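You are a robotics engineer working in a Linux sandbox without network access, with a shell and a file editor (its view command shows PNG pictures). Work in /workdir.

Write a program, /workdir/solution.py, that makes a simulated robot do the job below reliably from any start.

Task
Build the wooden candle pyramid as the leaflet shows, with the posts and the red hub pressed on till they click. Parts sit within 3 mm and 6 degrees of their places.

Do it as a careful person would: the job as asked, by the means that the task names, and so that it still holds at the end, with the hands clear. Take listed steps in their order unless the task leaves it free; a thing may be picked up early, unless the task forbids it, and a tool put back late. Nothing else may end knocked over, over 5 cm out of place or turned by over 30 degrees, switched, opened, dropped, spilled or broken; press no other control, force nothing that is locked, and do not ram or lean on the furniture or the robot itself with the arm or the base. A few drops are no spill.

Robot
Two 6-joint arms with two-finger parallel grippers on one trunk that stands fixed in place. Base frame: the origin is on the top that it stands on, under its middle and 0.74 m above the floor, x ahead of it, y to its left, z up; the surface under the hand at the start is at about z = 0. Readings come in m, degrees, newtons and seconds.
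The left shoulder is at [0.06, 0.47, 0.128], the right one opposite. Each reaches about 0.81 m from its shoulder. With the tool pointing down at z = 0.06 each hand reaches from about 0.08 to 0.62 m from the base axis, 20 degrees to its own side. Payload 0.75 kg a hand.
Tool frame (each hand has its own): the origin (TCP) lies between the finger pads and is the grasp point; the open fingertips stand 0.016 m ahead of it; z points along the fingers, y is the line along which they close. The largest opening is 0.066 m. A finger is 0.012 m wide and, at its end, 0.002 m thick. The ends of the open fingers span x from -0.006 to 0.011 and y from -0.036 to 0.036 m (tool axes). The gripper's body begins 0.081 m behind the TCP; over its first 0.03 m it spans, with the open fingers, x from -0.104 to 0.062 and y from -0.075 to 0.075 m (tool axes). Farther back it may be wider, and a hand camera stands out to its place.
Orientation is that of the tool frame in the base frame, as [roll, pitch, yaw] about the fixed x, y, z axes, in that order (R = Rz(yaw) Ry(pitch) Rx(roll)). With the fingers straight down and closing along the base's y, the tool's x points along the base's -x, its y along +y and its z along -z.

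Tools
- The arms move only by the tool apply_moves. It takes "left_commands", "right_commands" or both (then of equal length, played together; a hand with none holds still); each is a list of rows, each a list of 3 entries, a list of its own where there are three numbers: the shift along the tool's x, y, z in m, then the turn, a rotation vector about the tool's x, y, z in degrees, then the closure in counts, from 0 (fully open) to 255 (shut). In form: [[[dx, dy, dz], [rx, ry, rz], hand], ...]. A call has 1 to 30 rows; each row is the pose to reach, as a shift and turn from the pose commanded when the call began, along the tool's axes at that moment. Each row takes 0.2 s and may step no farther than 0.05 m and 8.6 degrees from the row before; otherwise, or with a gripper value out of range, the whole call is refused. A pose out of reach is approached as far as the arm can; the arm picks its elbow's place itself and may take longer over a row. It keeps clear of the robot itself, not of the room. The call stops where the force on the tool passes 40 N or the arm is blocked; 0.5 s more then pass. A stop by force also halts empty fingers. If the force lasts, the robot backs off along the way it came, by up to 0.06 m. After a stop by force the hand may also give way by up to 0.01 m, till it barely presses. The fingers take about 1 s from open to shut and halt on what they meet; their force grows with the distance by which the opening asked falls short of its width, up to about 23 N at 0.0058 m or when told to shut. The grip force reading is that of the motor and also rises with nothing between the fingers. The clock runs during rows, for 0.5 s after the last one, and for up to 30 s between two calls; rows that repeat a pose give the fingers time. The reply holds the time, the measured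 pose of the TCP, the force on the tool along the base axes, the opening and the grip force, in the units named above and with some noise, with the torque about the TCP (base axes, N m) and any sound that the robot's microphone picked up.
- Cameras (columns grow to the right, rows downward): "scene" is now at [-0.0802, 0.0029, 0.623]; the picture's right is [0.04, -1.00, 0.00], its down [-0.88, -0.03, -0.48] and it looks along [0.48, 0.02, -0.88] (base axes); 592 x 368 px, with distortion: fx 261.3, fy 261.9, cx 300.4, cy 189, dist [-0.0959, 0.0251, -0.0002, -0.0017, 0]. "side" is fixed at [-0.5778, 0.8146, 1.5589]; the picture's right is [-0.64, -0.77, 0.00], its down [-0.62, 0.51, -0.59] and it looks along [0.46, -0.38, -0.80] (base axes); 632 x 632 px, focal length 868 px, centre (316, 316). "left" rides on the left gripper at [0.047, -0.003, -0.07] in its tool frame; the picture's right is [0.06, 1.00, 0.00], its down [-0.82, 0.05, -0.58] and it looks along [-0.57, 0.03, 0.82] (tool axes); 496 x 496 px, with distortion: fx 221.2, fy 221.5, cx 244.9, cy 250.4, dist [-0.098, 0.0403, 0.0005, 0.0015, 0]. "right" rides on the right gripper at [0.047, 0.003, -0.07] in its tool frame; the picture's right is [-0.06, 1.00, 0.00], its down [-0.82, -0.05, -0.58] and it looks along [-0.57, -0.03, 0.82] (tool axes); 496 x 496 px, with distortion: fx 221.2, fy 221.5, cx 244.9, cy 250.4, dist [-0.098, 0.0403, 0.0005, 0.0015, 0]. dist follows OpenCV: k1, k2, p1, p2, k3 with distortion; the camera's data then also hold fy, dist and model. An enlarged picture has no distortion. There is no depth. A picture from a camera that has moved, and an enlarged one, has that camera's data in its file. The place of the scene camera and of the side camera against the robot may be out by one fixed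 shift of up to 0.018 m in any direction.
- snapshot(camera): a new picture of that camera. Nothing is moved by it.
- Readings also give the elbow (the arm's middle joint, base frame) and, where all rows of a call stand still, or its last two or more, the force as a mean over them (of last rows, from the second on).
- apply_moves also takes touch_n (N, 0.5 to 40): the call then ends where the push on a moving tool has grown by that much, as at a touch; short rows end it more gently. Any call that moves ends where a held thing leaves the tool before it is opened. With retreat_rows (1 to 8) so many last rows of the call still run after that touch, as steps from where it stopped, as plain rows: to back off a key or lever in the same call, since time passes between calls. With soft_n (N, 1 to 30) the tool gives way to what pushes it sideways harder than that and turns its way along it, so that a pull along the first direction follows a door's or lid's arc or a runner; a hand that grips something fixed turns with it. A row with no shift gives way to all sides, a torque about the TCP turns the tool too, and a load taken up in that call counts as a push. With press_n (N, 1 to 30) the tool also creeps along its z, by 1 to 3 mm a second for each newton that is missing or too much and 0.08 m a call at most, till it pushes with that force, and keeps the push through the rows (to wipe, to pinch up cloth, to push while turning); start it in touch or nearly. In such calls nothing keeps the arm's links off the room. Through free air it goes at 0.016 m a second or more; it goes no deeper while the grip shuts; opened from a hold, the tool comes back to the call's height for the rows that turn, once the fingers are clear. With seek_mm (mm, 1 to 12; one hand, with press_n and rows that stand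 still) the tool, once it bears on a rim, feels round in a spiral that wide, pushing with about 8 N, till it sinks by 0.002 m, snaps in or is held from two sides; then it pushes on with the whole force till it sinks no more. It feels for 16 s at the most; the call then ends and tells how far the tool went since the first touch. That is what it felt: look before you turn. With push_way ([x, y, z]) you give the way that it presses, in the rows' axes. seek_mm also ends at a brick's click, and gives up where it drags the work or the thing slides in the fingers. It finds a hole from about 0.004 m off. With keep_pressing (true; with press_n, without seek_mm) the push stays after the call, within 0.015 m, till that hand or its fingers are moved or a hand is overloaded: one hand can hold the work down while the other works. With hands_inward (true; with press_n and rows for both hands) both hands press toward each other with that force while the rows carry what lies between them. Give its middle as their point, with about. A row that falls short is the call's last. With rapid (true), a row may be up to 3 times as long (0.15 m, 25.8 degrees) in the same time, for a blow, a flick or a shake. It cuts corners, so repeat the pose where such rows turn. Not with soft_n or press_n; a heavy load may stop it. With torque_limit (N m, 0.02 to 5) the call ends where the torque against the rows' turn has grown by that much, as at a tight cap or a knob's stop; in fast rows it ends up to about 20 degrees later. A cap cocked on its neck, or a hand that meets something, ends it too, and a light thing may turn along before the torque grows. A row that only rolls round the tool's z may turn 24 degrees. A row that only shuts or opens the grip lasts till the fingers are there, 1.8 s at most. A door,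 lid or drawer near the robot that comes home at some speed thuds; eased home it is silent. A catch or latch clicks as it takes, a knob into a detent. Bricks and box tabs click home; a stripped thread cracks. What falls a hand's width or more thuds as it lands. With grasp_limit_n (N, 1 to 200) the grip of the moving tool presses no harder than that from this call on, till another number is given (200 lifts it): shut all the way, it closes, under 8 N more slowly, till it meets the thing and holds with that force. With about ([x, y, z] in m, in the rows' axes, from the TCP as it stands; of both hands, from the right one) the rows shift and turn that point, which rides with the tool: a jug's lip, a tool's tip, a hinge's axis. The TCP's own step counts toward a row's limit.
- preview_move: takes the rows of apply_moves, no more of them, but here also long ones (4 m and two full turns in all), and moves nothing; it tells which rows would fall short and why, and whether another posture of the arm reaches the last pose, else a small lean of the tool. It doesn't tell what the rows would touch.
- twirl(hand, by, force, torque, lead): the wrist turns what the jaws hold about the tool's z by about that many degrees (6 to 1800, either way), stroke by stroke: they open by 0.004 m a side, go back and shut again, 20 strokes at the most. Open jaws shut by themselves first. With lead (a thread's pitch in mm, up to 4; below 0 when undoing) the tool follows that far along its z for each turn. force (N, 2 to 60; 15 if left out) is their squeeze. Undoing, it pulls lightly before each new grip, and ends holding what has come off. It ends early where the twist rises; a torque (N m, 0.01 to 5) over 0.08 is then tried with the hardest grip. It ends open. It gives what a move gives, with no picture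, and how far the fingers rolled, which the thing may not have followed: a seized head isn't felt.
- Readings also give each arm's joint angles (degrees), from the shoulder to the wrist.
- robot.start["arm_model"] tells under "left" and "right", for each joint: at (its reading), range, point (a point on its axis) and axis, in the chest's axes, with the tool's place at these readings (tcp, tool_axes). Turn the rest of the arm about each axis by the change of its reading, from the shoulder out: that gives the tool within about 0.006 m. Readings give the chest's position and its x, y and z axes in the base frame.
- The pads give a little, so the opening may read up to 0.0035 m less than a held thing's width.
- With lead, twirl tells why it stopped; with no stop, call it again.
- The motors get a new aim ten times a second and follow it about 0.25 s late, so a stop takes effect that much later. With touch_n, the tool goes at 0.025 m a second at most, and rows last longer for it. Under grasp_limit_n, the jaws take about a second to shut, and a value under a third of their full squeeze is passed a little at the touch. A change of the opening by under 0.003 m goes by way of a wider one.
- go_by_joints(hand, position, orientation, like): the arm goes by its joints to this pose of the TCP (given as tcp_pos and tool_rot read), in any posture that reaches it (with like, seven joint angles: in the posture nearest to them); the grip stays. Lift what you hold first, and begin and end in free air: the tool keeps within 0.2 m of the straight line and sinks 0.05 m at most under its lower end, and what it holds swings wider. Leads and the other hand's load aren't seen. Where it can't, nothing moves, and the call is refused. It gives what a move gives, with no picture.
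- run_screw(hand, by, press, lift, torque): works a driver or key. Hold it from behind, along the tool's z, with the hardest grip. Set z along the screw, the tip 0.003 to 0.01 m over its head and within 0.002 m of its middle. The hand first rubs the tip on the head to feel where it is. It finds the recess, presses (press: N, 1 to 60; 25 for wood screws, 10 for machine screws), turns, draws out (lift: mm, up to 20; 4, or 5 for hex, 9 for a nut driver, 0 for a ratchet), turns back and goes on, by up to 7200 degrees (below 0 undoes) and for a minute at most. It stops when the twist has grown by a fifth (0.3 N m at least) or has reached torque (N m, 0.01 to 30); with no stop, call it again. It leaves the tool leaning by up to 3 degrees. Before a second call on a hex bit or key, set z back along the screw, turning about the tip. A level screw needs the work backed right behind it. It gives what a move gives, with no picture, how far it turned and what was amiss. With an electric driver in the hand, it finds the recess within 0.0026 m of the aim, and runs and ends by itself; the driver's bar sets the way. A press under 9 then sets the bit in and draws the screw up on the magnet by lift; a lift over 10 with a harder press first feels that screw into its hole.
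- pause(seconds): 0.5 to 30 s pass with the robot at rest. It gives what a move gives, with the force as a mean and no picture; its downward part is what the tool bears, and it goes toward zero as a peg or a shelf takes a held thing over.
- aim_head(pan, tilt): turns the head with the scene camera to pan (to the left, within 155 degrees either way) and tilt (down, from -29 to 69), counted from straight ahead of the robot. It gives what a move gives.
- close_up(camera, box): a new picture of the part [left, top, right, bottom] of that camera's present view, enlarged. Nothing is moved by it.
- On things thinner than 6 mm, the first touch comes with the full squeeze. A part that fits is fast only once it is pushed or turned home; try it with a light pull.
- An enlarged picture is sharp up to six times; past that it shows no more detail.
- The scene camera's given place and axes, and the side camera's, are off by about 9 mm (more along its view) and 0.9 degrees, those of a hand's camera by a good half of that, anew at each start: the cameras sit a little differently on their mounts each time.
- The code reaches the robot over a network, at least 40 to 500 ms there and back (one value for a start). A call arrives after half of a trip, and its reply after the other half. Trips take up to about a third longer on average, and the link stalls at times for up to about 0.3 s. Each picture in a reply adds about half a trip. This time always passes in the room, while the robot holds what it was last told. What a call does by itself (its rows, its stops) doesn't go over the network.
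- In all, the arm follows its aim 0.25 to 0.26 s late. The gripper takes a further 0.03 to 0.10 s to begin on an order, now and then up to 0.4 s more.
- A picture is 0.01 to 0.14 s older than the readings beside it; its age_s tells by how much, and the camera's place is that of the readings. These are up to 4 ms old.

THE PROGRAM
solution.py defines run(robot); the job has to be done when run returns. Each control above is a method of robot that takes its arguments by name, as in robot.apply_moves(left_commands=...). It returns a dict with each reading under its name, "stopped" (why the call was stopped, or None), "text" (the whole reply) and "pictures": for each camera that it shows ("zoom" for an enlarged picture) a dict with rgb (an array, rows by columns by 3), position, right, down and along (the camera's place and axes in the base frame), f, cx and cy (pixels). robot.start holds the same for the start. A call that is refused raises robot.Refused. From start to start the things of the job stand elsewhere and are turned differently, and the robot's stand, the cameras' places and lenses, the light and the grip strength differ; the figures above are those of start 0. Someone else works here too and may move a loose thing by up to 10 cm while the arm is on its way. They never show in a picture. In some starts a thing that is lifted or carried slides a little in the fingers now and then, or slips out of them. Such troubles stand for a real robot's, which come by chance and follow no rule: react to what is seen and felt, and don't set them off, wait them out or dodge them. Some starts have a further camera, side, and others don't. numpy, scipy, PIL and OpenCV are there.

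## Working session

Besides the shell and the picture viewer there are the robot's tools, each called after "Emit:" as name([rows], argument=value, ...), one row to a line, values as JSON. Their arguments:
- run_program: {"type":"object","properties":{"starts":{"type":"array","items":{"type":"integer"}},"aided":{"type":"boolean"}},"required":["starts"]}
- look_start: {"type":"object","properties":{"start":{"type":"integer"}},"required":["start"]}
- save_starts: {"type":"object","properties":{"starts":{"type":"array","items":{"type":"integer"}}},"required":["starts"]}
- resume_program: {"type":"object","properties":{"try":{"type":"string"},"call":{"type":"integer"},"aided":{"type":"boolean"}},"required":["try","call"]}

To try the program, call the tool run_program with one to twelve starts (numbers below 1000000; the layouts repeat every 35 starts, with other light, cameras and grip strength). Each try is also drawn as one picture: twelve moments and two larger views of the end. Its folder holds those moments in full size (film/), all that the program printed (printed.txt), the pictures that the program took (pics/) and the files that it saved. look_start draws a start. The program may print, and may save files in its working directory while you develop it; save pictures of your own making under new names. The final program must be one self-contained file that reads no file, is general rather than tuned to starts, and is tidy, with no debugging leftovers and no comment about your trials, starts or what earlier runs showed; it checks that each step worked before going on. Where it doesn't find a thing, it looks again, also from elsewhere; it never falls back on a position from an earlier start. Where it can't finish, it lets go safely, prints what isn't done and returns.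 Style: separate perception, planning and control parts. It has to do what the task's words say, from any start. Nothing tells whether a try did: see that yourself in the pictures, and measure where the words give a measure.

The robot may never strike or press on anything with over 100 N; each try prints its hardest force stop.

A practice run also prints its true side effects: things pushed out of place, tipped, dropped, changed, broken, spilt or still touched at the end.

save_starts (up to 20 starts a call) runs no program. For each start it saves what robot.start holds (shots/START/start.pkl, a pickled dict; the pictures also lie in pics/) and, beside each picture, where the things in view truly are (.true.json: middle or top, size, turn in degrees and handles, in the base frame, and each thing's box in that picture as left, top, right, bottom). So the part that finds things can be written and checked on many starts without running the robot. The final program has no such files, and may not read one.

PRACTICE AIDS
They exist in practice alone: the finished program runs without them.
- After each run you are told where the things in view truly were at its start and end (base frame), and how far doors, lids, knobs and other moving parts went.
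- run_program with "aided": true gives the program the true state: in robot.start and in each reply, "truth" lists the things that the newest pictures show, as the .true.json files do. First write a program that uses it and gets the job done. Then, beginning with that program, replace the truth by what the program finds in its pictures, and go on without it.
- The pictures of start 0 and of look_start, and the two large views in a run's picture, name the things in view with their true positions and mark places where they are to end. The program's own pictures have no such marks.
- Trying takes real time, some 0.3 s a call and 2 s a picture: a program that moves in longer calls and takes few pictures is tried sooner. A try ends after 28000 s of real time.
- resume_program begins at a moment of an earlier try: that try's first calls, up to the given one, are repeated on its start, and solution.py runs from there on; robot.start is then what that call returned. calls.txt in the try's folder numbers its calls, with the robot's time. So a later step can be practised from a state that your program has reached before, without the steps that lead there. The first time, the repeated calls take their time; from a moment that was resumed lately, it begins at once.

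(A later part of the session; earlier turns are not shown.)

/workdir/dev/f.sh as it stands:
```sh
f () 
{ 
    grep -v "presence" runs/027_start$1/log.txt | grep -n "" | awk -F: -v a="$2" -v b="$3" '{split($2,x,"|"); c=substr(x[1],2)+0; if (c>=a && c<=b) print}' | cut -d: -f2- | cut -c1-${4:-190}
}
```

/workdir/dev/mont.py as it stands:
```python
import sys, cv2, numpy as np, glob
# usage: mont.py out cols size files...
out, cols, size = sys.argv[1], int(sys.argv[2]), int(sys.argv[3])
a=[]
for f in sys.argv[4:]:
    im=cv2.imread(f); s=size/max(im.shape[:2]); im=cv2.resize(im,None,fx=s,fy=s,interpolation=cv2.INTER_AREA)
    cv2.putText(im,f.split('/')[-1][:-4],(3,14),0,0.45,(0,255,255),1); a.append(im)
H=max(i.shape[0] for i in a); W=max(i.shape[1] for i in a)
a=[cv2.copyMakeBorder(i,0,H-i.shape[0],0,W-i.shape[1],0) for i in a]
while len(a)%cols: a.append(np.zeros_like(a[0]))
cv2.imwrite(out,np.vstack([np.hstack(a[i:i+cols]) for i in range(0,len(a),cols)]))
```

```bash
cd /workdir; . dev/f.sh; f 2 484 520 200; echo; f 4 495 510 200; echo; f 1 50 62 200; echo; f 7 48 58 200;  echo; f 10 290 358 170 | grep -v "fit.*ok"
```

```text
[485|886]   fit 221 right vane ok sup 0.95 n 237 sur 1.8 [-0.89  1.23 -0.25  0.43 -0.37 -0.36]
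[487|888]   fit 222 right vane ok sup 0.90 n 248 sur 0.8 [-0.2   0.14  0.04  0.08 -0.04  0.  ]
[489|892]   grasp miss [ 0.48 -0.38  0.43  0.02  0.07 -0.31] F [-1.3 -4.2  2.5] gap 21.9 q [ 72.  31. 106.  93.  40. -92.]
[492|896]   fit 223 right vane ok sup 0.83 n 161 sur 0.9 [-0.43  0.77  0.68  0.31  0.34 -0.11]
[492|896]   in hand [-1.42  0.15  1.03 -0.16 -0.09 -0.23] F [ 0.4 -0.2 -4. ] gap 7.8 q [ 72.  26. 105.  87.  40. -84.]
[492|896] ----- FIT vane right [323.4 -14.  176.3] yaw -141 tilt 0.3
[492|896] travel right to [317. -19. 232.] [ 67.   8.  87. -23.  50.  38.] room 8.0 12.4
[495|905]   fit 224 right vane ok sup 0.92 n 143 sur 0.5 [ 0.13  0.06 -0.14 -0.1  -0.09  0.02]
[495|905]   fit 225 right hub FAIL sup 0.00/0.00 n 0 sur 0.0 [0. 0. 0. 0. 0. 0.]
[495|905]   turned hub by 0.0
[495|905] !!!!! SETBACK the hub is not where it was
[496|908] ----- FIT vane right [323.4 -14.  176.3] yaw -141 tilt 0.3
[496|908] travel right to [317. -19. 233.] [ 67.   8.  87. -23.  50.  38.] room 11.2 12.4
[498|909]   fit 226 right vane ok sup 0.92 n 145 sur 0.2 [ 0.02  0.02 -0.03 -0.04 -0.02  0.01]
[498|909]   fit 227 right hub FAIL sup 0.00/0.00 n 0 sur 0.0 [0. 0. 0. 0. 0. 0.]
[498|909]   turned hub by 0.0
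[498|909] !!!!! SETBACK the hub is not where it was
[500|912] travel right to [ 399. -422.  373.] [  8.  -8.  72.   0. 100.   0.] room 13.9 25.0
[502|918]   fit 228 scene base ok sup 0.92 n 239 sur 0.5 [-0.02  0.08  0.03 -0.04  0.    0.01]
[503|918]   fit 229 scene candle ok sup 0.92 n 118 sur 0.2 [-0.   -0.04 -0.03 -0.    0.04  0.  ]
[504|918]   fit 230 scene vane ok sup 0.85 n 210 sur 1.8 [-0.28  0.41  0.21 -0.01 -0.14  0.05]
[505|918]   fit 231 scene vane ok sup 0.85 n 221 sur 1.2 [-0.2  -0.11  0.12 -0.11 -0.16 -0.06]
[506|918]   fit 232 scene vane ok sup 0.92 n 156 sur 1.1 [-0.13 -0.1   0.32  0.22  0.16  0.34]
[506|918] ----- FIT vane right [323.3 -14.  176.3] yaw -141 tilt 0.3
[506|918] travel right to [317. -19. 233.] [ 67.   8.  87. -23.  50.  38.] room 25.0 12.4
[508|927]   fit 233 right vane ok sup 0.92 n 143 sur 0.1 [-0.   -0.   -0.01 -0.06  0.    0.  ]
[508|927]   fit 234 right hub FAIL sup 0.00/0.00 n 0 sur 0.0 [0. 0. 0. 0. 0. 0.]
[508|927]   turned hub by 0.0
[508|927] !!!!! SETBACK the hub is not where it was
[509|930] ----- FIT vane right [323.3 -14.  176.3] yaw -141 tilt 0.3
[509|930] travel right to [317. -19. 233.] [ 67.   8.  87. -23.  50.  38.] room 12.2 12.4
[511|932]   fit 235 right vane ok sup 0.92 n 143 sur 0.1 [ 0.   -0.   -0.03 -0.03 -0.02  0.01]
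[511|932]   fit 236 right hub FAIL sup 0.00/0.91 n 8 sur 0.1 [ 0.1  -0.21  0.47 -0.19 -0.08  0.  ]
[511|932]   turned hub by 1.5
[511|932] !!!!! SETBACK the hub is not where it was
[512|935] ----- SET DOWN vane [ 183.6 -284.4   13.6] yaw 3 tilt 32.8
[512|935] travel right to [ 194. -276.   62.] [  44.   24.  110.   14.  102. -131.] room 12.5 16.2
[515|947]   fit 237 right vane ok sup 0.99 n 163 sur 0.3 [ 0.06 -0.02  0.01 -0.02  0.05  0.04]
[517|951]   stroke -12.1  F [-0.2 -0.6  6.5] gap 7.9 q [  44.   29.  110.   13.   98. -138.]

[496|906]   fit 269 scene base ok sup 0.90 n 233 sur 0.6 [-0.04  0.08  0.04 -0.01 -0.02  0.01]
[497|906]   fit 270 scene candle ok sup 0.93 n 123 sur 0.9 [ 0.03  0.12 -0.03 -0.09  0.1   0.  ]
[497|906] ===== PICK hub right cost 0.2 grip 1 spare False at [ 568.  -329.9   -0. ] yaw 1 tilt 0.0 
[497|906] travel right to [ 551. -335.   78.] [15. 22. 92.  0. 47. -1.] room 25.0 23.0
[500|912]   fit 271 right hub FAIL sup 0.00/0.00 n 236 sur 0.0 [ 0. -0.  0.  0.  0. -0.]
[500|912]   FORGET hub [ 568.  -329.9   -0. ] yaw 1 tilt 0.0
[502|912]   fit 272 right hub ok sup 0.88 n 235 sur 2.4 [ 3.49 -1.43  1.43 -0.26 -0.19  1.17]
[502|912]   turned hub by 4.2
[502|912]   FOUND hub [ 605.3 -405.8    0.1] yaw 4 tilt 0.0
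[502|912] !!!!! SETBACK the hub is not where it was
[503|912] travel right to [ 399. -422.  373.] [  8.  -8.  72.   0. 100.   0.] room 25.0 25.0
[505|925]   fit 273 scene base ok sup 0.90 n 231 sur 0.5 [-0.04  0.07  0.04 -0.   -0.02  0.  ]
[506|925]   fit 274 scene candle ok sup 0.94 n 128 sur 0.3 [-0.06 -0.02 -0.06 -0.03  0.05  0.  ]
[506|925] ===== PICK hub right cost 0.2 grip 1 spare False at [ 605.3 -405.8    0.1] yaw 4 tilt 0.0 
[506|925] travel right to [ 587. -407.   78.] [ 7. 25. 86. -1. 49.  4.] room 25.0 24.0
[508|930]   fit 275 right hub ok sup 0.81 n 236 sur 2.8 [ 0.42  0.52  1.57  0.09 -0.19  0.07]
[510|932]   fit 276 right hub ok sup 0.89 n 236 sur 1.8 [-0.37 -0.16  0.7   0.04 -0.02  0.01]

[50|99] ===== PICK turntable right cost 3.1 grip 0 spare False at [ 443.9 -336.2    0. ] yaw 63 tilt 0.0 
[51|102] travel right to [ 423. -326.   93.] [ 35.   3. 118. -36.  49.  83.] room 25.0 13.9
[53|107]   fit 26 right turntable ok sup 0.94 n 260 sur 1.5 [-1.95  1.81 -1.01  0.18  0.14 -0.04]
[55|110]   fit 27 right turntable ok sup 0.94 n 259 sur 0.5 [-0.08 -0.05 -0.19  0.06  0.05  0.08]
[56|112]   grasp miss [-0.43 -0.26 -0.3  -0.15 -0.21  0.02] F [1.  1.4 1.9] gap 40.2 q [ 32.   9. 119. -42.  40.  84.]
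[59|116]   fit 28 right turntable ok sup 0.95 n 259 sur 1.0 [-0.85 -0.28 -0.18  0.13 -0.09 -0.04]
[59|116]   in hand [ 1.15  0.11 -0.16  0.01 -0.04 -0.22] F [ 0.7 -0.3 -5.9] gap 11.8 q [ 32.   5. 117. -37.  45.  77.]
[59|116] ----- FIT turntable right [ 299.  -104.3   19. ] yaw 179 tilt 0.1
[59|116] travel right to [ 299. -106.  112.] [ 48.   5. 112.  29.  43. -59.] room 25.0 25.0
[61|124]   fit 29 right turntable FAIL sup 0.09/0.16 n 257 sur 1.2 [-0.31 -8.28  0.83 -6.26  0.36 -0.13]
[61|124]   fit 30 right turntable ok sup 0.08/0.19/0.08/0.09/0.10/0.12/0.10/0.11/0.15/0.16/0.40/0.09/0.29/0.10/0.22/0.54/0.15/0.39 n 256 sur 4.2 [ -0.34 -15.51 -13.48 -15.44   0.38   1.45]
[61|124]   fit 31 right base ok sup 0.94 n 203 sur 2.1 [-0.65  0.58  1.42  0.07  0.23  0.03]
[61|124] !!!!! SETBACK the turntable or its seat has shifted

[49|79] prepared; lost [] offsets [-0.24  0.03  0.14  2.13  0.59 -1.74] [ 0.67  0.05 -0.17 -0.54 -1.62  0.88] table (array([ -58.58, -571.33,   -0.  ]), array([785.79, 633.33,   0.  ]))
[49|79]   base error [1.05 3.76]
[50|79] ===== PICK turntable right cost 1.7 grip 0 spare False at [ 452.2 -153.8   -0. ] yaw -30 tilt 0.0 
[51|81] travel right to [ 429. -154.   93.] [ 50.  17.  99. -31.  48.  68.] room 25.0 15.9
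[53|86]   fit 26 right turntable FAIL sup 0.06/0.06 n 260 sur 0.9 [-0.71  5.46  0.44  0.04 -0.67  0.19]
[53|86]   FORGET turntable [ 452.2 -153.8   -0. ] yaw -30 tilt 0.0
[55|86]   fit 27 right turntable ok sup 0.91 n 260 sur 0.8 [-3.61 -1.05  0.32  0.23  0.06 -0.47]
[55|86]   turned turntable by -31.9
[55|86]   FOUND turntable [ 510.8 -147.2    0. ] yaw -32 tilt 0.1
[55|86] !!!!! SETBACK the turntable is not where it was
[56|86] ===== PICK turntable right cost 1.3 grip 0 spare False at [ 510.8 -147.2    0. ] yaw -32 tilt 0.1 
[56|86] travel right to [ 498. -167.   93.] [ 29.  22.  91.  21.  42. -41.] room 17.9 15.9
[58|98]   fit 28 right turntable ok sup 0.94 n 259 sur 1.1 [-1.03  0.65  0.19 -0.01 -0.01  0.25]

[290|630] ===== PICK snowman right cost 4.1 grip 2 spare False at [248.4  10.6  30.4] yaw 122 tilt 3.1 
[290|630] travel right to [240. -13.  93.] [ 69.  13. 104.  -1.  33.   8.] room 25.0 16.2
[293|637] travel right to [248. -24.  89.] [ 68.  13. 106.  -5.  32.   9.] room 3.1 17.2
[297|647]   grasp miss [ 1.44 -0.16  0.41 -0.29  0.24 -0.12] F [-2.6 -5.8  1.9] gap 38.3 q [ 67.  20. 104.  -4.  29.   9.]
[300|651]   in hand [-1.08 -0.14  1.37  0.04  0.27  0.16] F [ 0.7  1.1 -5.1] gap 21.4 q [ 67.  17. 101.  -3.  34.   9.]
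[300|651] ----- FIT snowman right [241.6   2.9  26.3] yaw 91 tilt 0.1
[300|651] travel right to [240.   2.  84.] [ 77.  21.  95. -30.  47.  64.] room 13.9 13.5
[302|656]   turned turntable by 32.7
[302|656] !!!!! SETBACK the snowman or its seat has shifted
[303|660] ----- FIT snowman right [260.5  -1.7  26.5] yaw 168 tilt 0.1
[303|660] travel right to [261.  -4.  84.] [ 58.  22.  93.  30.  49. -67.] room 13.5 14.7
[305|666]   turned turntable by -1.0
[307|670]   lined up in 1 [-0.75 -0.8  -2.73 -0.08  0.16 -0.  ]
[308|674]   stroke -7.8 [-1.31 -1.47  4.42 -0.02 -0.17  0.  ] F [0.3 0.9 3.7] gap 21.4 q [ 57.  24.  96.  34.  46. -71.]
[309|675]   stroke -6.4 [-0.69 -1.26 -0.28  0.05 -0.23  0.  ] F [ 2.  -0.3  7.7] gap 21.4 q [ 57.  25.  96.  34.  45. -71.]
[314|683]   turned turntable by -0.8
[314|683]   LEFT snowman seated [-0.19 -0.42  0.5   0.52  0.13  0.  ]
[314|683]   TRUTH [258.  -2.  52.] -92.0 0 believed [259.9  -1.5  27.1] yaw 168 tilt 0.6
[315|683] travel left to [263. 127. 195.] [-59. -12. 117.  -0.  40.   0.] room 25.0 25.0
[318|690]   fit 121 left snowman FAIL sup 0.35 n 64 sur 3.9 [-2.79  8.74 23.41 -0.35 -1.65 -0.08]
[318|690]   FORGET snowman [523.1 -21.7  12.8] yaw -30 tilt 95.5
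[319|690]   fit 122 left snowman FAIL sup 0.12 n 210 sur 2.2 [-0.   -8.77  3.47 -3.02  0.35 -0.22]
[319|690]   FORGET snowman [505.3 -14.5  12.8] yaw 150 tilt 95.5
[320|690]   fit 123 left snowman FAIL sup 0.16 n 149 sur 2.1 [ 0.4  -8.26 -1.68 -1.23 -0.83 -0.09]
[320|690]   FORGET snowman [544.3 -34.3  12.8] yaw 150 tilt 95.5
[321|690]   fit 124 left snowman FAIL sup 0.09 n 44 sur 3.1 [-1.24 10.56 18.32 -6.09 -0.29 -0.42]
[321|690]   FORGET snowman [544.2 -33.2  12.8] yaw -40 tilt 95.5
[322|690]   fit 125 left snowman FAIL sup 0.06 n 238 sur 0.4 [-1.46 -0.07 -0.    0.   -0.   -0.  ]
[322|690]   FORGET snowman [ 294.1 -106.    -0. ] yaw 0 tilt 0.0
[322|690] travel left to [330. 113. 195.] [-53.  -3. 107.   0.  41.  -0.] room 25.0 25.0
[325|708]   fit 126 left snowman FAIL sup 0.10 n 215 sur 2.8 [-0.46 -9.24 11.26 -3.49  3.5  -0.26]
[325|708]   FORGET snowman [507.2 -16.9  12.8] yaw 150 tilt 95.5
[326|708]   fit 127 left snowman FAIL sup 0.15 n 187 sur 2.8 [11.91  4.05 -0.   -0.02  0.02  0.01]
[326|708]   FORGET snowman [509.7 -17.6  -0. ] yaw 0 tilt 0.0
[327|708]   fit 128 left snowman FAIL sup 0.15 n 182 sur 2.6 [ 0.61 -4.78 -9.89  9.   -3.63  0.68]
[327|708]   FORGET snowman [539.2 -32.1  12.8] yaw 160 tilt 95.5
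[328|708]   fit 129 left snowman FAIL sup 0.17 n 213 sur 2.1 [ 0.25  8.63 -2.25 -0.09 -0.46 -0.01]
[328|708]   FORGET snowman [462.6   8.9  12.8] yaw -30 tilt 95.5
[329|708]   fit 130 left snowman FAIL sup 0.37 n 72 sur 4.5 [-3.73  7.91 23.55 -0.12 -2.91 -0.03]
[329|708]   FORGET snowman [512.4 -16.9  12.8] yaw -30 tilt 95.5
[329|708] travel left to [290. 414. 195.] [-14. -47. 140.   0.  51.  -0.] room 25.0 25.0
[332|724]   fit 131 left snowman FAIL sup 0.15 n 212 sur 3.1 [-1.06 -5.51 24.9  -5.7   4.25 -0.4 ]
[332|724]   FORGET snowman [495.6 -18.7  12.8] yaw 130 tilt 95.5
[333|724]   fit 132 left snowman FAIL sup 0.17 n 167 sur 1.3 [ 0.71  4.42 -5.36 -1.45  0.37 -0.11]
[333|724]   FORGET snowman [466.4  18.8  12.8] yaw -60 tilt 95.5
[334|724]   fit 133 left snowman FAIL sup 0.21 n 129 sur 2.5 [  1.17  12.34 -13.59   1.63  -0.92   0.1 ]
[334|724]   FORGET snowman [468.4   3.9  12.8] yaw -40 tilt 95.5
[335|724]   fit 134 left snowman FAIL sup 0.13 n 152 sur 3.1 [ -0.71 -11.32  18.13  -3.45   2.82  -0.25]
[335|724]   FORGET snowman [504.3 -36.8  12.8] yaw 130 tilt 95.5
[336|724]   fit 135 left snowman FAIL sup 0.26 n 90 sur 1.8 [ 0.42  9.57 -2.37 -0.63 -0.26 -0.04]
[336|724]   FORGET snowman [463.9  11.7  12.8] yaw -20 tilt 95.5
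[336|724] travel left to [  93. -177.  195.] [-87.  39.  44.  -0.  62.   0.] room 25.0 25.0
[339|746] travel left to [ 91. 135. 195.] [-85. -25. 127.  -0.  42.   0.] room 25.0 25.0
[342|757]   fit 136 left snowman FAIL sup 0.23 n 43 sur 1.0 [ 0.41 -2.03 -4.98 -1.22  3.19 -0.09]
[342|757]   FORGET snowman [350.6   4.1  12.8] yaw -50 tilt 95.5
[343|757]   fit 137 left snowman FAIL sup 0.14 n 74 sur 0.5 [-0.2   0.98  1.49  1.83  0.62  0.14]
[343|757]   FORGET snowman [369.6 -13.7  12.8] yaw 170 tilt 95.5
[344|757]   fit 138 left snowman FAIL sup 0.25 n 67 sur 1.0 [-0.15  3.49 -0.23 -3.87 -0.75 -0.29]
[344|757]   FORGET snowman [368.6 -12.6  12.8] yaw 150 tilt 95.5
[345|757]   fit 139 left snowman FAIL sup 0.09 n 115 sur 0.4 [-0.1  -1.13  1.74  1.02  0.64  0.07]
[345|757]   FORGET snowman [372.5  -7.8  12.8] yaw -150 tilt 95.5
[346|757]   fit 140 left snowman FAIL sup 0.19 n 42 sur 0.3 [ 0.02  1.07 -0.16 -1.39 -0.08 -0.1 ]
[346|757]   FORGET snowman [366.  -17.9  12.8] yaw 120 tilt 95.5
[346|757] travel left to [399. 422. 373.] [ -8.  -8.  72.   0. 100.   0.] room 25.0 25.0
[347|778] travel right to [268. -66. 195.] [ 63.  -2. 106.   0.  41.  -0.] room 19.7 25.0
[350|781]   FOUND snowman [228.2  48.3  26.8] yaw 152 tilt 0.8
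[350|781] travel right to [335. -66. 195.] [56.  4. 98.  0. 43. -0.] room 25.0 25.0
[352|791] travel right to [ 92. -84. 195.] [ 85.  -4. 102.  -0.  67.   0.] room 25.0 25.0
[354|798] travel right to [ 91. 178. 195.] [87. 39. 44.  0. 62. -0.] room 25.0 25.0
[356|805] travel right to [ 399. -422.  373.] [  8.  -8.  72.   0. 100.   0.] room 25.0 25.0
[358|816]   swing gain 0 by 0
[358|816]   swing gain 0 by 0
[358|816]   swing gain 0 by 0
[358|816]   swing gain 0 by 0
[358|816]   swing gain 0 by 0
[358|816]   swing gain 0 by 0
[358|816] !!!!! SETBACK no snowman can be brought to its place
```

```bash
cd /workdir; cat dev/dry.py; cat dev/fake.py | head -60; ls runs/027_start6/film | tail -5; grep -n "FOUND leaflet" runs/027_start6/log.txt; python dev/mont.py /tmp/m.png 2 700 runs/027_start6/fits/131.jpg runs/027_start6/fits/134.jpg
```

```text
"""planner dry run: python dev/dry.py [drop] N..."""
exec(open('/workdir/dev/lib.py').read()); exec(open('/workdir/dev/fake.py').read())
def world(i):
    r=FakeRobot(i); rig=Rig(r); scene=Scene(rig); F=pickle.load(open(f'/workdir/data/found{i}.pkl','rb'))
    b=[t for t in truth_of(i) if t['name']=='pyramid base'][0]; d=(np.array(b['centre'])*1000-[f for n,f in F if n=='base'][0][:3,3])*(1,1,0)
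    for n,f in F[:-1]:
        t=[t for t in scene.lost() if t.kind.name==n][0]; t.put(None,moved(f,d),np.zeros(6)); scene.found.add(t)
    low,high=F[-1][1]; scene.table=(low+d,high+d); scene.room=[(make_room(low+d,high+d,(1,0,0,1)),np.eye(4))]
    return rig,scene
def goto(P,h,T,out,margin=14):
    q=T if T.shape==(6,) else h.kinematics.solve(T,False); t=time.time(); w=P.roadway(h).route(h.joints(),q,margin); RT[0]+=time.time()-t
    if w is None: out.append('**NOROUTE**'); return False
    h.arm.joints=q; return True
def gap(rig,h,g): rig.reading[h.name+'_finger_gap']=g/1000
RT=[0]
def drop(scene,kind,rng):
    part=scene.loose(kind)[rng.integers(len(scene.loose(kind)))]; p=part.world()[:3,3]*(1,1,0); b=scene.one(BASE).world()[:3,3]
    for _ in range(200):
        k=rng.integers(1,len(kind.rests)); f=shift(*(p+(b-p)*rng.uniform(0,.6)+np.r_[rng.normal(0,35,2),0]))@spin(rng.uniform(0,360))@kind.landed(kind.rests[k])
        if scene.clearance(kind,f,part,*scene.hands.values())>0: part.put(None,f,np.zeros(6)); return f'[{kind.name} r{k}]'
def dry(i,seed=None):
    rig,scene=world(i); P=Planner(scene); out=[]; t0=time.time(); RT[0]=0; rng=np.random.default_rng(seed); dropped=set(); stalls=0
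    for h in rig.hands.values(): h.arm.joints=h.parking
    for h in rig.hands.values() if seed is None else ():
        for turn in (45,0,-45):
            T=P.outlook(h,scene.one(BASE).world()[:3,3],turn)
            goto(P,h,T,out,25) if T is not None else out.append('**NOLOOK**')
        goto(P,h,h.parking,out)
    n=0
    while scene.free() and n<50:
        n+=1; kind=scene.free()[0].kind
        if seed is not None and kind not in dropped: dropped.add(kind); out.append(drop(scene,kind,rng))
        P.leeway=1.5*stalls; m=P.next_move(kind) or P.cranking(kind)
        if m is None:
            stalls+=1; out.append('stall')
            if stalls<3: continue
            out.append(f'**{kind.name} NONE**'+str([(t.world()[:3,3].round(),round(yaw_of(t.world())),kind.leans(t.world()).argmin()) for t in scene.loose(kind)])); stalls=0
            if seed is None: break
            seat=scene.free()[0]; seat.clicked=True; part=scene.loose(kind)[0]; part.put(None,seat.world(),np.zeros(6)); scene.settle(part,np.zeros(6)); continue
        h=m.hand; stalls=0
        for o in rig.hands.values():
            if o is not h and o.arm.joints is not o.parking: goto(P,o,o.parking,out)
        gap(rig,h,min(h.gap,m.grip.gap)); T=m.part.world()@m.hold; tag='@'; seat=None
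        if not goto(P,h,T@shift(z=-45),out): P.taboos[h].append(T); continue
        if m.part.parent is None:
            h.arm.joints=h.kinematics.solve(moved(T,Z*35)); h.load=m.part.put(h,inverse(m.hold),np.zeros(6)); gap(rig,h,{VANE:8,SNOWMAN:21.5,CROSSBAR:21.5 if abs(m.hold[1,1])>.5 else 11}.get(kind,13))
            for _ in range(4):
                place=None if m.grip.spare else P.seat_for(h); tag=''
                if place: seat,F=place; seat.clicked=True; rise=rim_height(kind)+27
                else: F=P.spot_for(h,m.spot); rise=35; tag='>'
                if goto(P,h,moved(F,Z*rise)@m.hold,out): break
                P.taboos[h].append(F@m.hold); m=m._replace(spot=None)
            T=F@m.hold; g=P.held_grip(h,bool(place)).gap
            if not place and kind.leans(F).min()>3:
                l=min(HANDLING[kind].landings,key=lambda l: abs(tilt_of(l.attitude)-tilt_of(F))); c=carry(F,kind.solid.bounds()[0])*(1,1,0)
                F=shift(*c)@spin(bearing(F[:3,0]))@kind.landed(kind.rests[l.rest]); tag+='t'
            if not place: tag+=str(kind.leans(F).argmin())
            m.part.put(None,F,np.zeros(6)); seat=scene.settle(m.part,np.zeros(6)); h.load=None; gap(rig,h,g)
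        if tag=='@' or seat and kind is VANE:
            tools=P.swing(h,T,kind)[1]
            if tools: a=rotvec(tools[-1]@inverse(T))[2]; scene.one(TURNTABLE).change(spin(a-np.sign(a)*12)); T=tools[-1]; tag+=f'~{a:.0f}'
        h.arm.joints=h.kinematics.solve(T@shift(z=-45))
        out.append(f'{kind.name[:3]}{h.name[0].upper()}{m.cost:.0f}{tag}')
    print(i,' '.join(map(str,out)),f'| {time.time()-t0:.0f}s routes {RT[0]:.0f}s',flush=True)
    return rig,scene,P
if __name__=='__main__':
    seed=int(sys.argv[1][4:]) if sys.argv[1].startswith('drop') else None
    for i in map(int,sys.argv[1+(seed is not None):]): dry(i,None if seed is None else seed*100+i)
"""offline stand-in for the robot: scene close-ups from saved tiles"""
class FakeRobot:
    F=1100
    def __init__(s,i):
        s.d=d=pickle.load(open(f'/workdir/data/{i}.pkl','rb')); s.start={**d['start'],**d['reading'],'pictures':{c:d[c] for c in ('scene','left','right')}}; s.n=0
        s.c=np.array([1700,1100.]); s.big=np.zeros((2200,3400,3),np.uint8)
        for k,t in enumerate([d['full']]+d['tiles']):
            g=s.F/t['f']; M=np.array([[g,0,s.c[0]-g*t['cx']],[0,g,s.c[1]-g*t['cy']]])
            cv2.warpAffine(t['rgb'],M,(3400,2200),s.big,cv2.INTER_CUBIC,cv2.BORDER_TRANSPARENT)
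    def close_up(s,camera,box):
        p=s.d['scene']; s.n+=1; K=np.array([[p['f'],0,p['cx']],[0,p['fy'],p['cy']],[0,0,1]])
        if box[2]-box[0]>580: return {'text':'','pictures':{'zoom':s.d['full']}}
        c=cv2.undistortPoints(np.array(box,float).reshape(2,1,2),K,np.array(p['dist']))[:,0]
        f=592/(c[1,0]-c[0,0]); h=int(f*(c[1,1]-c[0,1])); cx,cy=-f*c[0]; g=f/s.F
        src=s.big if g>.8 else cv2.GaussianBlur(s.big,(0,0),.35/g)
        rgb=cv2.warpAffine(src,np.array([[g,0,cx-g*s.c[0]],[0,g,cy-g*s.c[1]]]),(592,h),flags=cv2.INTER_CUBIC)
        return {'text':'','pictures':{'zoom':dict(rgb=rgb,f=f,cx=cx,cy=cy,**{k:p[k] for k in('position','right','down','along')})}}
07_229s.png
08_290s.png
09_373s.png
10_464s.png
11_569s.png
2:[8|12]   FOUND leaflet [544.3 239.5   0.1] yaw 2 tilt 0.8
```

View /tmp/m.png

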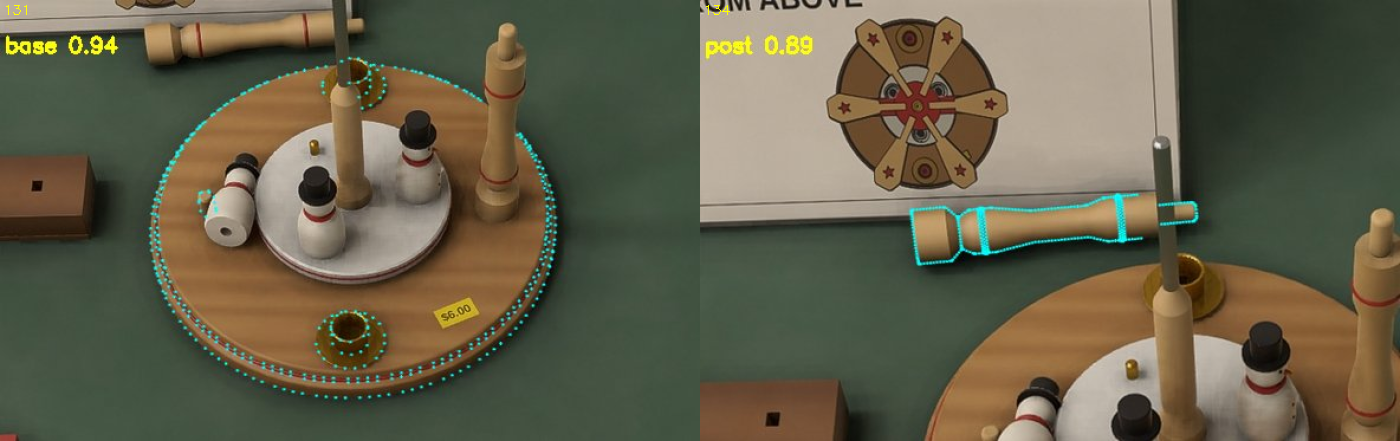

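```bash
cd /workdir; . dev/f.sh; f 7 334 360 170; echo ...; f 7 520 590 150 | grep -v "fit.*\(post\|base\) ok" | head -70; f 7 708 722 200
```

```text
[335|585]   fit 153 scene base ok sup 0.93 n 242 sur 0.3 [ 0.02 -0.    0.07  0.    0.03  0.01]
[336|585]   fit 154 scene candle ok sup 0.89 n 47 sur 0.8 [-0.22  0.06  0.12 -0.08 -0.72 -0.02]
[337|585]   fit 155 scene candle ok sup 0.89 n 94 sur 0.2 [ 0.03 -0.03 -0.04 -0.08 -0.    0.  ]
[337|585] ===== PICK crossbar left cost 3.4 grip 2 spare False at [451.7 531.   -0. ] yaw 166 tilt 0.0 
[337|585] travel left to [448. 532.  66.] [ 10.  11. 108.  -2.  56.  25.] room 25.0 25.0
[340|591]   fit 156 left crossbar ok sup 0.94 n 205 sur 0.9 [-0.56 -0.89 -0.02 -0.02  0.03 -0.21]
[342|592]   fit 157 left crossbar ok sup 0.96 n 189 sur 0.7 [-0.09 -0.14 -0.26  0.02  0.   -0.02]
[343|594]   grasp miss [ 0.96  0.25  1.47 -0.03 -0.21 -0.02] F [ 1.3 -0.6  3.3] gap 39.9 q [ 10.  16. 111.  -5.  48.  28.]
[346|598]   fit 158 left crossbar ok sup 1.00 n 168 sur 1.0 [-0.66  0.01 -1.02 -0.13 -0.04  0.05]
[346|598]   in hand [ 1.67  0.26  0.93  0.21 -0.24  0.02] F [ 1.2  0.6 -5.1] gap 21.4 q [ 10.  13. 108.  -4.  54.  27.]
[346|598] ----- FIT crossbar left [319.6  32.1 120.9] yaw 90 tilt 0.2
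[346|598] travel left to [320.  33. 218.] [-58.  29.  50.  -3.  96.  31.] room 25.0 25.0
[348|605]   fit 159 left crossbar ok sup 1.00 n 168 sur 0.5 [-0.27  0.   -0.23  0.04  0.04  0.02]
[348|605]   fit 160 left base ok sup 0.79 n 200 sur 0.5 [ 0.49  0.17 -0.1   0.03 -0.08 -0.  ]
[348|605]   fit 161 left turntable ok sup 0.48/0.92 n 86 sur 2.0 [ 2.44  5.54 -0.06  0.32  1.82 -0.33]
[348|605]   fit 162 left post FAIL sup 0.00/0.00 n 0 sur 0.0 [0. 0. 0. 0. 0. 0.]
[348|605]   fit 163 left post FAIL sup 0.00/0.00 n 0 sur 0.0 [0. 0. 0. 0. 0. 0.]
[350|608]   fit 164 left crossbar ok sup 1.00 n 168 sur 0.3 [-0.12  0.01 -0.1   0.05  0.03 -0.  ]
[350|608]   fit 165 left base ok sup 0.84 n 204 sur 0.2 [-0.1  -0.03 -0.02 -0.01  0.04 -0.  ]
[350|608]   fit 166 left turntable ok sup 0.98 n 114 sur 0.8 [-0.73  0.38  1.23  1.53 -1.69 -0.15]
[350|608]   fit 167 left post FAIL sup 0.00/0.00 n 0 sur 0.0 [0. 0. 0. 0. 0. 0.]
[350|608]   fit 168 left post FAIL sup 0.00/0.00 n 0 sur 0.0 [0. 0. 0. 0. 0. 0.]
[350|608]   lined up in 1 [-0.82 -0.6  -2.76  0.12  0.2  -0.2 ]
[351|610]   stroke -7.7 [ 4.68  3.08 49.33 -0.07 -0.45 -0.24] F [  6.7 -10.5   4.6] gap 21.3 q [-58.  29.  56.  -5.  90.  34.]
[353|612]   fit 169 left crossbar ok sup 1.00 n 168 sur 0.3 [-0.09 -0.01 -0.09  0.02  0.02  0.01]
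[353|612]   fit 170 left base ok sup 0.82 n 205 sur 0.4 [ 0.15 -0.04 -0.05 -0.01 -0.03 -0.01]
[353|612]   fit 171 left turntable ok sup 0.99 n 115 sur 0.2 [-0.04 -0.03  0.04  0.25  0.01  0.01]
[353|612]   fit 172 left post FAIL sup 0.00/0.00 n 0 sur 0.0 [0. 0. 0. 0. 0. 0.]
[353|612]   fit 173 left post FAIL sup 0.00/0.00 n 0 sur 0.0 [0. 0. 0. 0. 0. 0.]
[353|612]   lined up in 1 [ 0.72 -0.51  0.28  0.13  0.21 -0.26]
[354|614]   stroke -10.8 [ 4.18  3.76 49.29 -0.03 -0.72 -0.02] F [ 5.8 -9.8  7. ] gap 21.3 q [-58.  28.  56.  -5.  89.  34.]
[356|616]   fit 174 left crossbar ok sup 1.00 n 168 sur 0.1 [-0.07  0.01 -0.04  0.03  0.02  0.  ]
[356|616]   fit 175 left base ok sup 0.82 n 203 sur 0.2 [ 0.12  0.    0.01 -0.   -0.02  0.  ]
[356|616]   fit 176 left turntable ok sup 0.99 n 116 sur 0.1 [ 0.01 -0.03  0.03  0.19  0.19  0.01]
[356|616]   fit 177 left post FAIL sup 0.00/0.00 n 0 sur 0.0 [0. 0. 0. 0. 0. 0.]
[356|616]   fit 178 left post FAIL sup 0.00/0.00 n 0 sur 0.0 [0. 0. 0. 0. 0. 0.]
[356|616]   lined up in 1 [ 0.68 -0.14 -1.4   0.17 -0.17 -0.11]
[357|618]   stroke -9.1 [ 6.6   3.97 49.42 -0.06 -0.71 -0.11] F [ 6.3 -8.7  4.9] gap 21.3 q [-57.  29.  55.  -5.  90.  34.]
[359|619]   fit 179 left crossbar ok sup 1.00 n 168 sur 0.1 [-0.05  0.02 -0.02  0.03  0.02 -0.  ]
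[359|619]   fit 180 left base ok sup 0.82 n 205 sur 0.2 [ 0.1   0.    0.   -0.   -0.01  0.  ]
[359|619]   fit 181 left turntable ok sup 0.99 n 118 sur 0.1 [ 0.   -0.01 -0.    0.06  0.    0.  ]
[359|619]   fit 182 left post FAIL sup 0.00/0.00 n 0 sur 0.0 [0. 0. 0. 0. 0. 0.]
[359|619]   fit 183 left post FAIL sup 0.00/0.00 n 0 sur 0.0 [0. 0. 0. 0. 0. 0.]
[359|619]   lined up in 1 [ 0.37 -0.63 -0.99  0.28  0.09 -0.18]
[360|622]   stroke -9.5 [ 3.72  4.6  49.22  0.02 -0.53 -0.22] F [  6.1 -10.6   5.4] gap 21.3 q [-57.  28.  56.  -5.  89.  34.]
...
[520|869]   fit 371 right crossbar ok sup 0.89 n 167 sur 0.0 [-0.    0.   -0.    0.02  0.01 -0.01]
[520|869]   fit 373 right turntable ok sup 0.99 n 57 sur 0.3 [-0.03  0.06 -0.05 -0.01 -0.04  0.05]
[520|869]   fit 374 right post FAIL sup 0.00/0.00 n 0 sur 0.0 [0. 0. 0. 0. 0. 0.]
[520|869]   fit 375 right post FAIL sup 0.00/0.00 n 0 sur 0.0 [0. 0. 0. 0. 0. 0.]
[522|874]   lined up in 3 [ 0.35 -0.68  0.23  0.08 -0.27 -0.02]
[523|875]   stroke -10.7 [-4.89 -2.5  49.28  0.11 -0.85 -0.2 ] F [ 6.  10.7  5.5] gap 21.7 q [ 58.  29.  57.  11.  78. -33.]
[525|877]   fit 376 right crossbar ok sup 0.88 n 167 sur 0.1 [ 0.01  0.01 -0.01  0.02 -0.01 -0.01]
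[525|877]   fit 378 right turntable ok sup 0.98 n 63 sur 0.4 [-0.07  0.02 -0.08 -0.04 -0.06  0.1 ]
[525|877]   fit 379 right post FAIL sup 0.00/0.00 n 0 sur 0.0 [0. 0. 0. 0. 0. 0.]
[525|877]   fit 380 right post FAIL sup 0.00/0.00 n 0 sur 0.0 [0. 0. 0. 0. 0. 0.]
[526|880]   lined up in 2 [ 0.35 -0.14 -0.13 -0.11  0.03  0.06]
[527|881]   stroke -10.4 [-6.   -0.59 49.6  -0.   -0.49 -0.08] F [6.8 9.9 5.4] gap 21.7 q [ 58.  29.  57.  11.  78. -33.]
[529|882]   fit 381 right crossbar ok sup 0.91 n 166 sur 0.0 [ 0.    0.01 -0.    0.01  0.   -0.01]
[529|882]   fit 383 right turntable ok sup 0.99 n 56 sur 0.3 [-0.07  0.05 -0.06 -0.01 -0.04  0.05]
[529|882]   fit 384 right post FAIL sup 0.00/0.00 n 0 sur 0.0 [0. 0. 0. 0. 0. 0.]
[529|882]   fit 385 right post FAIL sup 0.00/0.00 n 0 sur 0.0 [0. 0. 0. 0. 0. 0.]
[533|890]   lined up in 5 [-0.77  0.02 -0.25  0.11  0.08 -0.08]
[534|891]   stroke -10.2 [-3.33 -0.01 48.28  0.16 -0.36 -0.12] F [ 7.5 11.5  5.1] gap 21.7 q [ 58.  30.  56.  11.  79. -32.]
[536|892]   fit 386 right crossbar ok sup 0.55/0.80 n 167 sur 0.5 [-0.02 -0.01  0.78  0.   -2.63 -0.15]
[536|892]   fit 388 right turntable ok sup 0.99 n 74 sur 0.1 [-0.02  0.01 -0.02 -0.02 -0.03  0.02]
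[536|892]   fit 389 right post FAIL sup 0.00/0.00 n 0 sur 0.0 [0. 0. 0. 0. 0. 0.]
[536|892]   fit 390 right post FAIL sup 0.00/0.00 n 0 sur 0.0 [0. 0. 0. 0. 0. 0.]
[539|900]   lined up in 4 [-0.11 -0.15  0.22  0.09 -0.21 -0.12]
[540|901]   stroke -10.7 [-1.95 -1.75 49.17  0.1  -0.79 -0.08] F [ 6.8 11.9  5.5] gap 21.7 q [ 59.  32.  51.   9.  83. -32.]
[540|901] !!!!! SETBACK the crossbar would not go in
[542|905]   stroke 75.0 [ -6.5   -0.84 136.96  -0.    -2.07   0.32] F [-4.  -5.3 -2.8] gap 21.7 q [ 59.  42.  16.   9. 107. -28.]
[542|905] ----- FIT crossbar right [319.8  31.7 120.9] yaw 90 tilt 0.2
[542|905] travel right to [320.  31. 218.] [ 60.  35.  41.   8.  89. -30.] room 25.0 25.0
[544|907]   fit 391 right crossbar ok sup 0.89 n 167 sur 0.1 [-0.06  0.    0.04  0.01 -0.02 -0.01]
[544|907]   fit 393 right turntable ok sup 0.99 n 49 sur 0.1 [ 0.   -0.02  0.02  0.   -0.01 -0.  ]
[544|907]   fit 394 right post FAIL sup 0.00/0.00 n 0 sur 0.0 [0. 0. 0. 0. 0. 0.]
[544|907]   fit 395 right post FAIL sup 0.00/0.00 n 0 sur 0.0 [0. 0. 0. 0. 0. 0.]
[546|909]   fit 396 right crossbar ok sup 0.89 n 168 sur 0.2 [-0.03  0.03  0.01  0.02 -0.01  0.01]
[546|909]   fit 398 right turntable ok sup 0.99 n 66 sur 0.3 [-0.03  0.06 -0.07 -0.02 -0.04  0.04]
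[546|909]   fit 399 right post FAIL sup 0.00/0.00 n 0 sur 0.0 [0. 0. 0. 0. 0. 0.]
[546|909]   fit 400 right post FAIL sup 0.00/0.00 n 0 sur 0.0 [0. 0. 0. 0. 0. 0.]
[546|909]   lined up in 1 [ 0.78  0.03  0.1  -0.12  0.18 -0.03]
[547|912]   stroke -10.6 [-3.44 -0.12 49.03  0.04 -0.66  0.03] F [ 7.1 11.9  4.7] gap 21.7 q [ 59.  32.  52.   9.  83. -32.]
[549|913]   fit 401 right crossbar ok sup 0.89 n 167 sur 0.1 [-0.01  0.01  0.01  0.01 -0.03 -0.  ]
[549|913]   fit 403 right turntable ok sup 0.98 n 65 sur 0.2 [ 0.01  0.06 -0.03 -0.01 -0.03  0.03]
[549|913]   fit 404 right post FAIL sup 0.00/0.00 n 0 sur 0.0 [0. 0. 0. 0. 0. 0.]
[549|913]   fit 405 right post FAIL sup 0.00/0.00 n 0 sur 0.0 [0. 0. 0. 0. 0. 0.]
[550|916]   lined up in 2 [-0.5   0.39 -0.62 -0.09  0.18  0.18]
[551|918]   stroke -9.9 [-4.5   0.76 49.21 -0.05 -0.26  0.14] F [ 7.5 12.1  5.4] gap 21.7 q [ 59.  32.  51.   9.  83. -31.]
[553|919]   fit 406 right crossbar ok sup 0.91 n 166 sur 0.0 [-0.01  0.    0.01 -0.01 -0.01 -0.  ]
[553|919]   fit 408 right turntable ok sup 0.97 n 67 sur 0.3 [-0.04  0.05 -0.04 -0.   -0.02  0.03]
[553|919]   fit 409 right post FAIL sup 0.00/0.00 n 0 sur 0.0 [0. 0. 0. 0. 0. 0.]
[553|919]   fit 410 right post FAIL sup 0.00/0.00 n 0 sur 0.0 [0. 0. 0. 0. 0. 0.]
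[554|922]   lined up in 2 [ 0.51  0.68  0.25 -0.01  0.01 -0.03]
[555|923]   stroke -10.7 [-2.63  0.61 44.14 -0.05 -0.12  0.07] F [ 9.4 13.1  3.2] gap 21.7 q [ 59.  33.  51.   9.  83. -31.]
[558|926]   fit 411 right crossbar ok sup 0.93 n 160 sur 0.1 [-0.   -0.01 -0.01 -0.01  0.02 -0.  ]
[558|926]   fit 413 right turntable ok sup 0.89 n 128 sur 1.1 [ 0.02  0.01 -0.11 -0.63  0.11  0.07]
[558|926]   fit 414 right post FAIL sup 0.00/0.00 n 0 sur 0.0 [0. 0. 0. 0. 0. 0.]
[558|926]   fit 415 right post FAIL sup 0.00/0.00 n 0 sur 0.0 [0. 0. 0. 0. 0. 0.]
[558|926]   lined up in 1 [ 0.52  0.2  -0.61 -0.3   0.14  0.06]
[559|929]   stroke -9.9 [-0.43 -0.7   8.5  -0.1   0.2   0.08] F [1.3 2.5 3. ] gap 21.7 q [ 59.  33.  57.   9.  77. -33.]
[560|930]   stroke -10.5 [-0.26 -0.77  0.01 -0.02 -0.11 -0.02] F [ 3.2  4.8 11. ] gap 21.7 q [ 59.  33.  59.   9.  75. -33.]
[561|930]   fit 416 right crossbar ok sup 0.89 n 140 sur 0.2 [-0.01  0.01  0.    0.    0.01 -0.02]
[561|930]   fit 418 right turntable ok sup 0.89 n 164 sur 0.6 [ 0.01 -0.04 -0.12 -0.06  0.07  0.02]
[561|930]   fit 419 right post FAIL sup 0.00/0.12 n 10 sur 0.6 [-0.09  0.49  0.36 -2.82 -0.49 -0.  ]
[561|930]   fit 420 right post FAIL sup 0.00/0.00 n 0 sur 0.0 [0. 0. 0. 0. 0. 0.]
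[565|936]   fit 421 right crossbar ok sup 0.98 n 182 sur 0.2 [ 0.13  0.08  0.43 -0.08  0.06 -0.14]
[565|936]   LEFT crossbar seated [ 0.11  0.07  0.42 -0.08  0.06 -0.14]
[565|936]   TRUTH [320.  29. 127.] 90.0 0 believed [319.7  31.8 121.3] yaw 90 tilt 0.2
[566|936] travel right to [ 399. -422.  373.] [  8.  -8.  72.   0. 100.   0.] room 15.2 25.0
[569|942]   fit 423 scene candle ok sup 0.91 n 92 sur 0.2 [ 0.02  0.02 -0.03 -0.03  0.02 -0.  ]
[569|942] ===== PICK hub right cost 1.0 grip 1 spare False at [ 440.6 -275.2   -0. ] yaw 5 tilt 0.0 
[570|944] travel right to [ 426. -285.   78.] [ 25.   5. 116.   5.  39. -13.] room 25.0 24.0
[572|947]   fit 424 right hub ok sup 0.96 n 238 sur 1.0 [ 0.45  0.52  0.19  0.04 -0.09 -0.13]
[574|949]   fit 425 right hub ok sup 0.95 n 237 sur 0.6 [ 0.01  0.18  0.09 -0.02 -0.03 -0.01]
[708|1180]   fit 481 left vane ok sup 0.91 n 226 sur 1.3 [ 0.14 -0.24 -0.34 -0.26  0.18 -0.04]
[709|1182]   grasp miss [-0.65  0.11 -0.77 -0.37 -0.06 -0.11] F [0.8 1.  2.3] gap 24.0 q [ -8.  36.  88. -42.  78. -23.]
[712|1185]   fit 482 left vane ok sup 0.46/0.88/0.14 n 186 sur 1.5 [-0.44 -0.53  0.57 13.3   2.03  0.81]
[712|1185]   in hand [ 0.06  2.43 -0.01 11.5  -1.93  7.13] F [ 1.7 -0.1 -4.7] gap 8.2 q [ -8.  32.  87. -41.  81. -25.]
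[712|1185] ----- SET DOWN vane [118.2 252.7  13.6] yaw -117 tilt 32.8
[712|1185] travel left to [113. 228.  58.] [-80.  21. 109.   3.  97.  45.] room 12.2 25.0
[715|1203]   fit 483 left vane FAIL sup 0.01/0.02 n 135 sur 0.4 [-0.78 -0.14  0.81  0.12  2.67  0.59]
[716|1206]   TEXT ['stopped in row 1 (left hand): the held thing left the tool; the commanded pose is now the measured one'] stopped in row 1 (left hand): the held thing left the tool; the commanded p
[716|1206] !!!!! SETBACK stopped in row 1 (left hand): the held thing left the tool; the commanded pose is now the measured one
[717|1207]   FORGET vane [117.3 252.8  46.2] yaw -117 tilt 33.1
[718|1207] travel left to [399. 422. 373.] [ -8.  -8.  72.   0. 100.   0.] room 25.0 25.0
[722|1215]   fit 484 scene base ok sup 0.93 n 242 sur 0.2 [ 0.    0.    0.03 -0.01  0.    0.01]
```

```bash
cd /workdir; ls runs/027_start7 | head; python dev/mont.py /tmp/m.png 3 600 runs/027_start7/fits/{161,166,171,408,413,418}.jpg; grep -h "LEFT turntable" runs/027_start*/log.txt | cut -c1-120; grep -h "scene \(snowman\|turntable\) ok" runs/027_start*/log.txt | awk '{print $4,$5,$8,$10}' | sort | uniq | tail -40 | tr '\n' ';'
```

```text
calls.txt
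film
film.png
fits
log.txt
pics
printed.txt
solution.py
[72|132]   LEFT turntable seated [ 0.26  0.29 -0.08  0.05  0.08 -0.  ]
[75|153]   LEFT turntable seated [-0.53  0.16  0.03  0.01 -0.16  0.  ]
[72|147]   LEFT turntable seated [-0.53  0.31 -0.19 -0.15 -0.2   0.  ]
[71|142]   LEFT turntable seated [ 0.06  0.09 -0.05  0.01  0.01 -0.  ]
[110|173]   LEFT turntable seated [-0.2  -0.15 -0.48  0.07 -0.06 -0.  ]
[72|125]   LEFT turntable seated [ 0.3   0.37  0.08 -0.16  0.24 -0.  ]
[86|134]   LEFT turntable seated [ 0.31 -0.05 -0.26  0.06  0.04  0.  ]
[72|132]   LEFT turntable seated [-0.16  0.15 -0.42  0.15 -0.25 -0.  ]
[73|142]   LEFT turntable seated [-0.08 -0.33 -0.29  0.07  0.19  0.  ]
[77|124]   LEFT turntable seated [ 0.26  0.19 -0.2   0.02  0.04  0.  ]
[78|123]   LEFT turntable seated [-0.06 -0.25  0.05  0.23 -0.01  0.  ]
[71|118]   LEFT turntable seated [ 0.07  0.   -0.15 -0.07  0.04 -0.  ]
scene snowman 0.91 216;scene snowman 0.91 224;scene snowman 0.92 200;scene snowman 0.92 214;scene snowman 0.92 224;scene snowman 0.92 225;scene snowman 0.92 226;scene snowman 0.93 214;scene snowman 0.93 217;scene snowman 0.93 220;scene snowman 0.93 221;scene snowman 0.93 222;scene snowman 0.93 224;scene snowman 0.94 208;scene snowman 0.94 213;scene snowman 0.94 216;scene snowman 0.94 217;scene snowman 0.94 220;scene snowman 0.94 222;scene snowman 0.94 224;scene snowman 0.94 225;scene snowman 0.95 182;scene snowman 0.95 208;scene snowman 0.95 210;scene snowman 0.95 217;scene snowman 0.95 219;scene snowman 0.95 224;scene snowman 0.96 212;scene snowman 0.96 221;scene turntable 0.75 258;scene turntable 0.77 259;scene turntable 0.80 257;scene turntable 0.82 256;scene turntable 0.82 258;scene turntable 0.82 259;scene turntable 0.85 259;scene turntable 0.87 258;scene turntable 0.87 259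;scene turntable 0.89 258;scene turntable 0.90 258;
```

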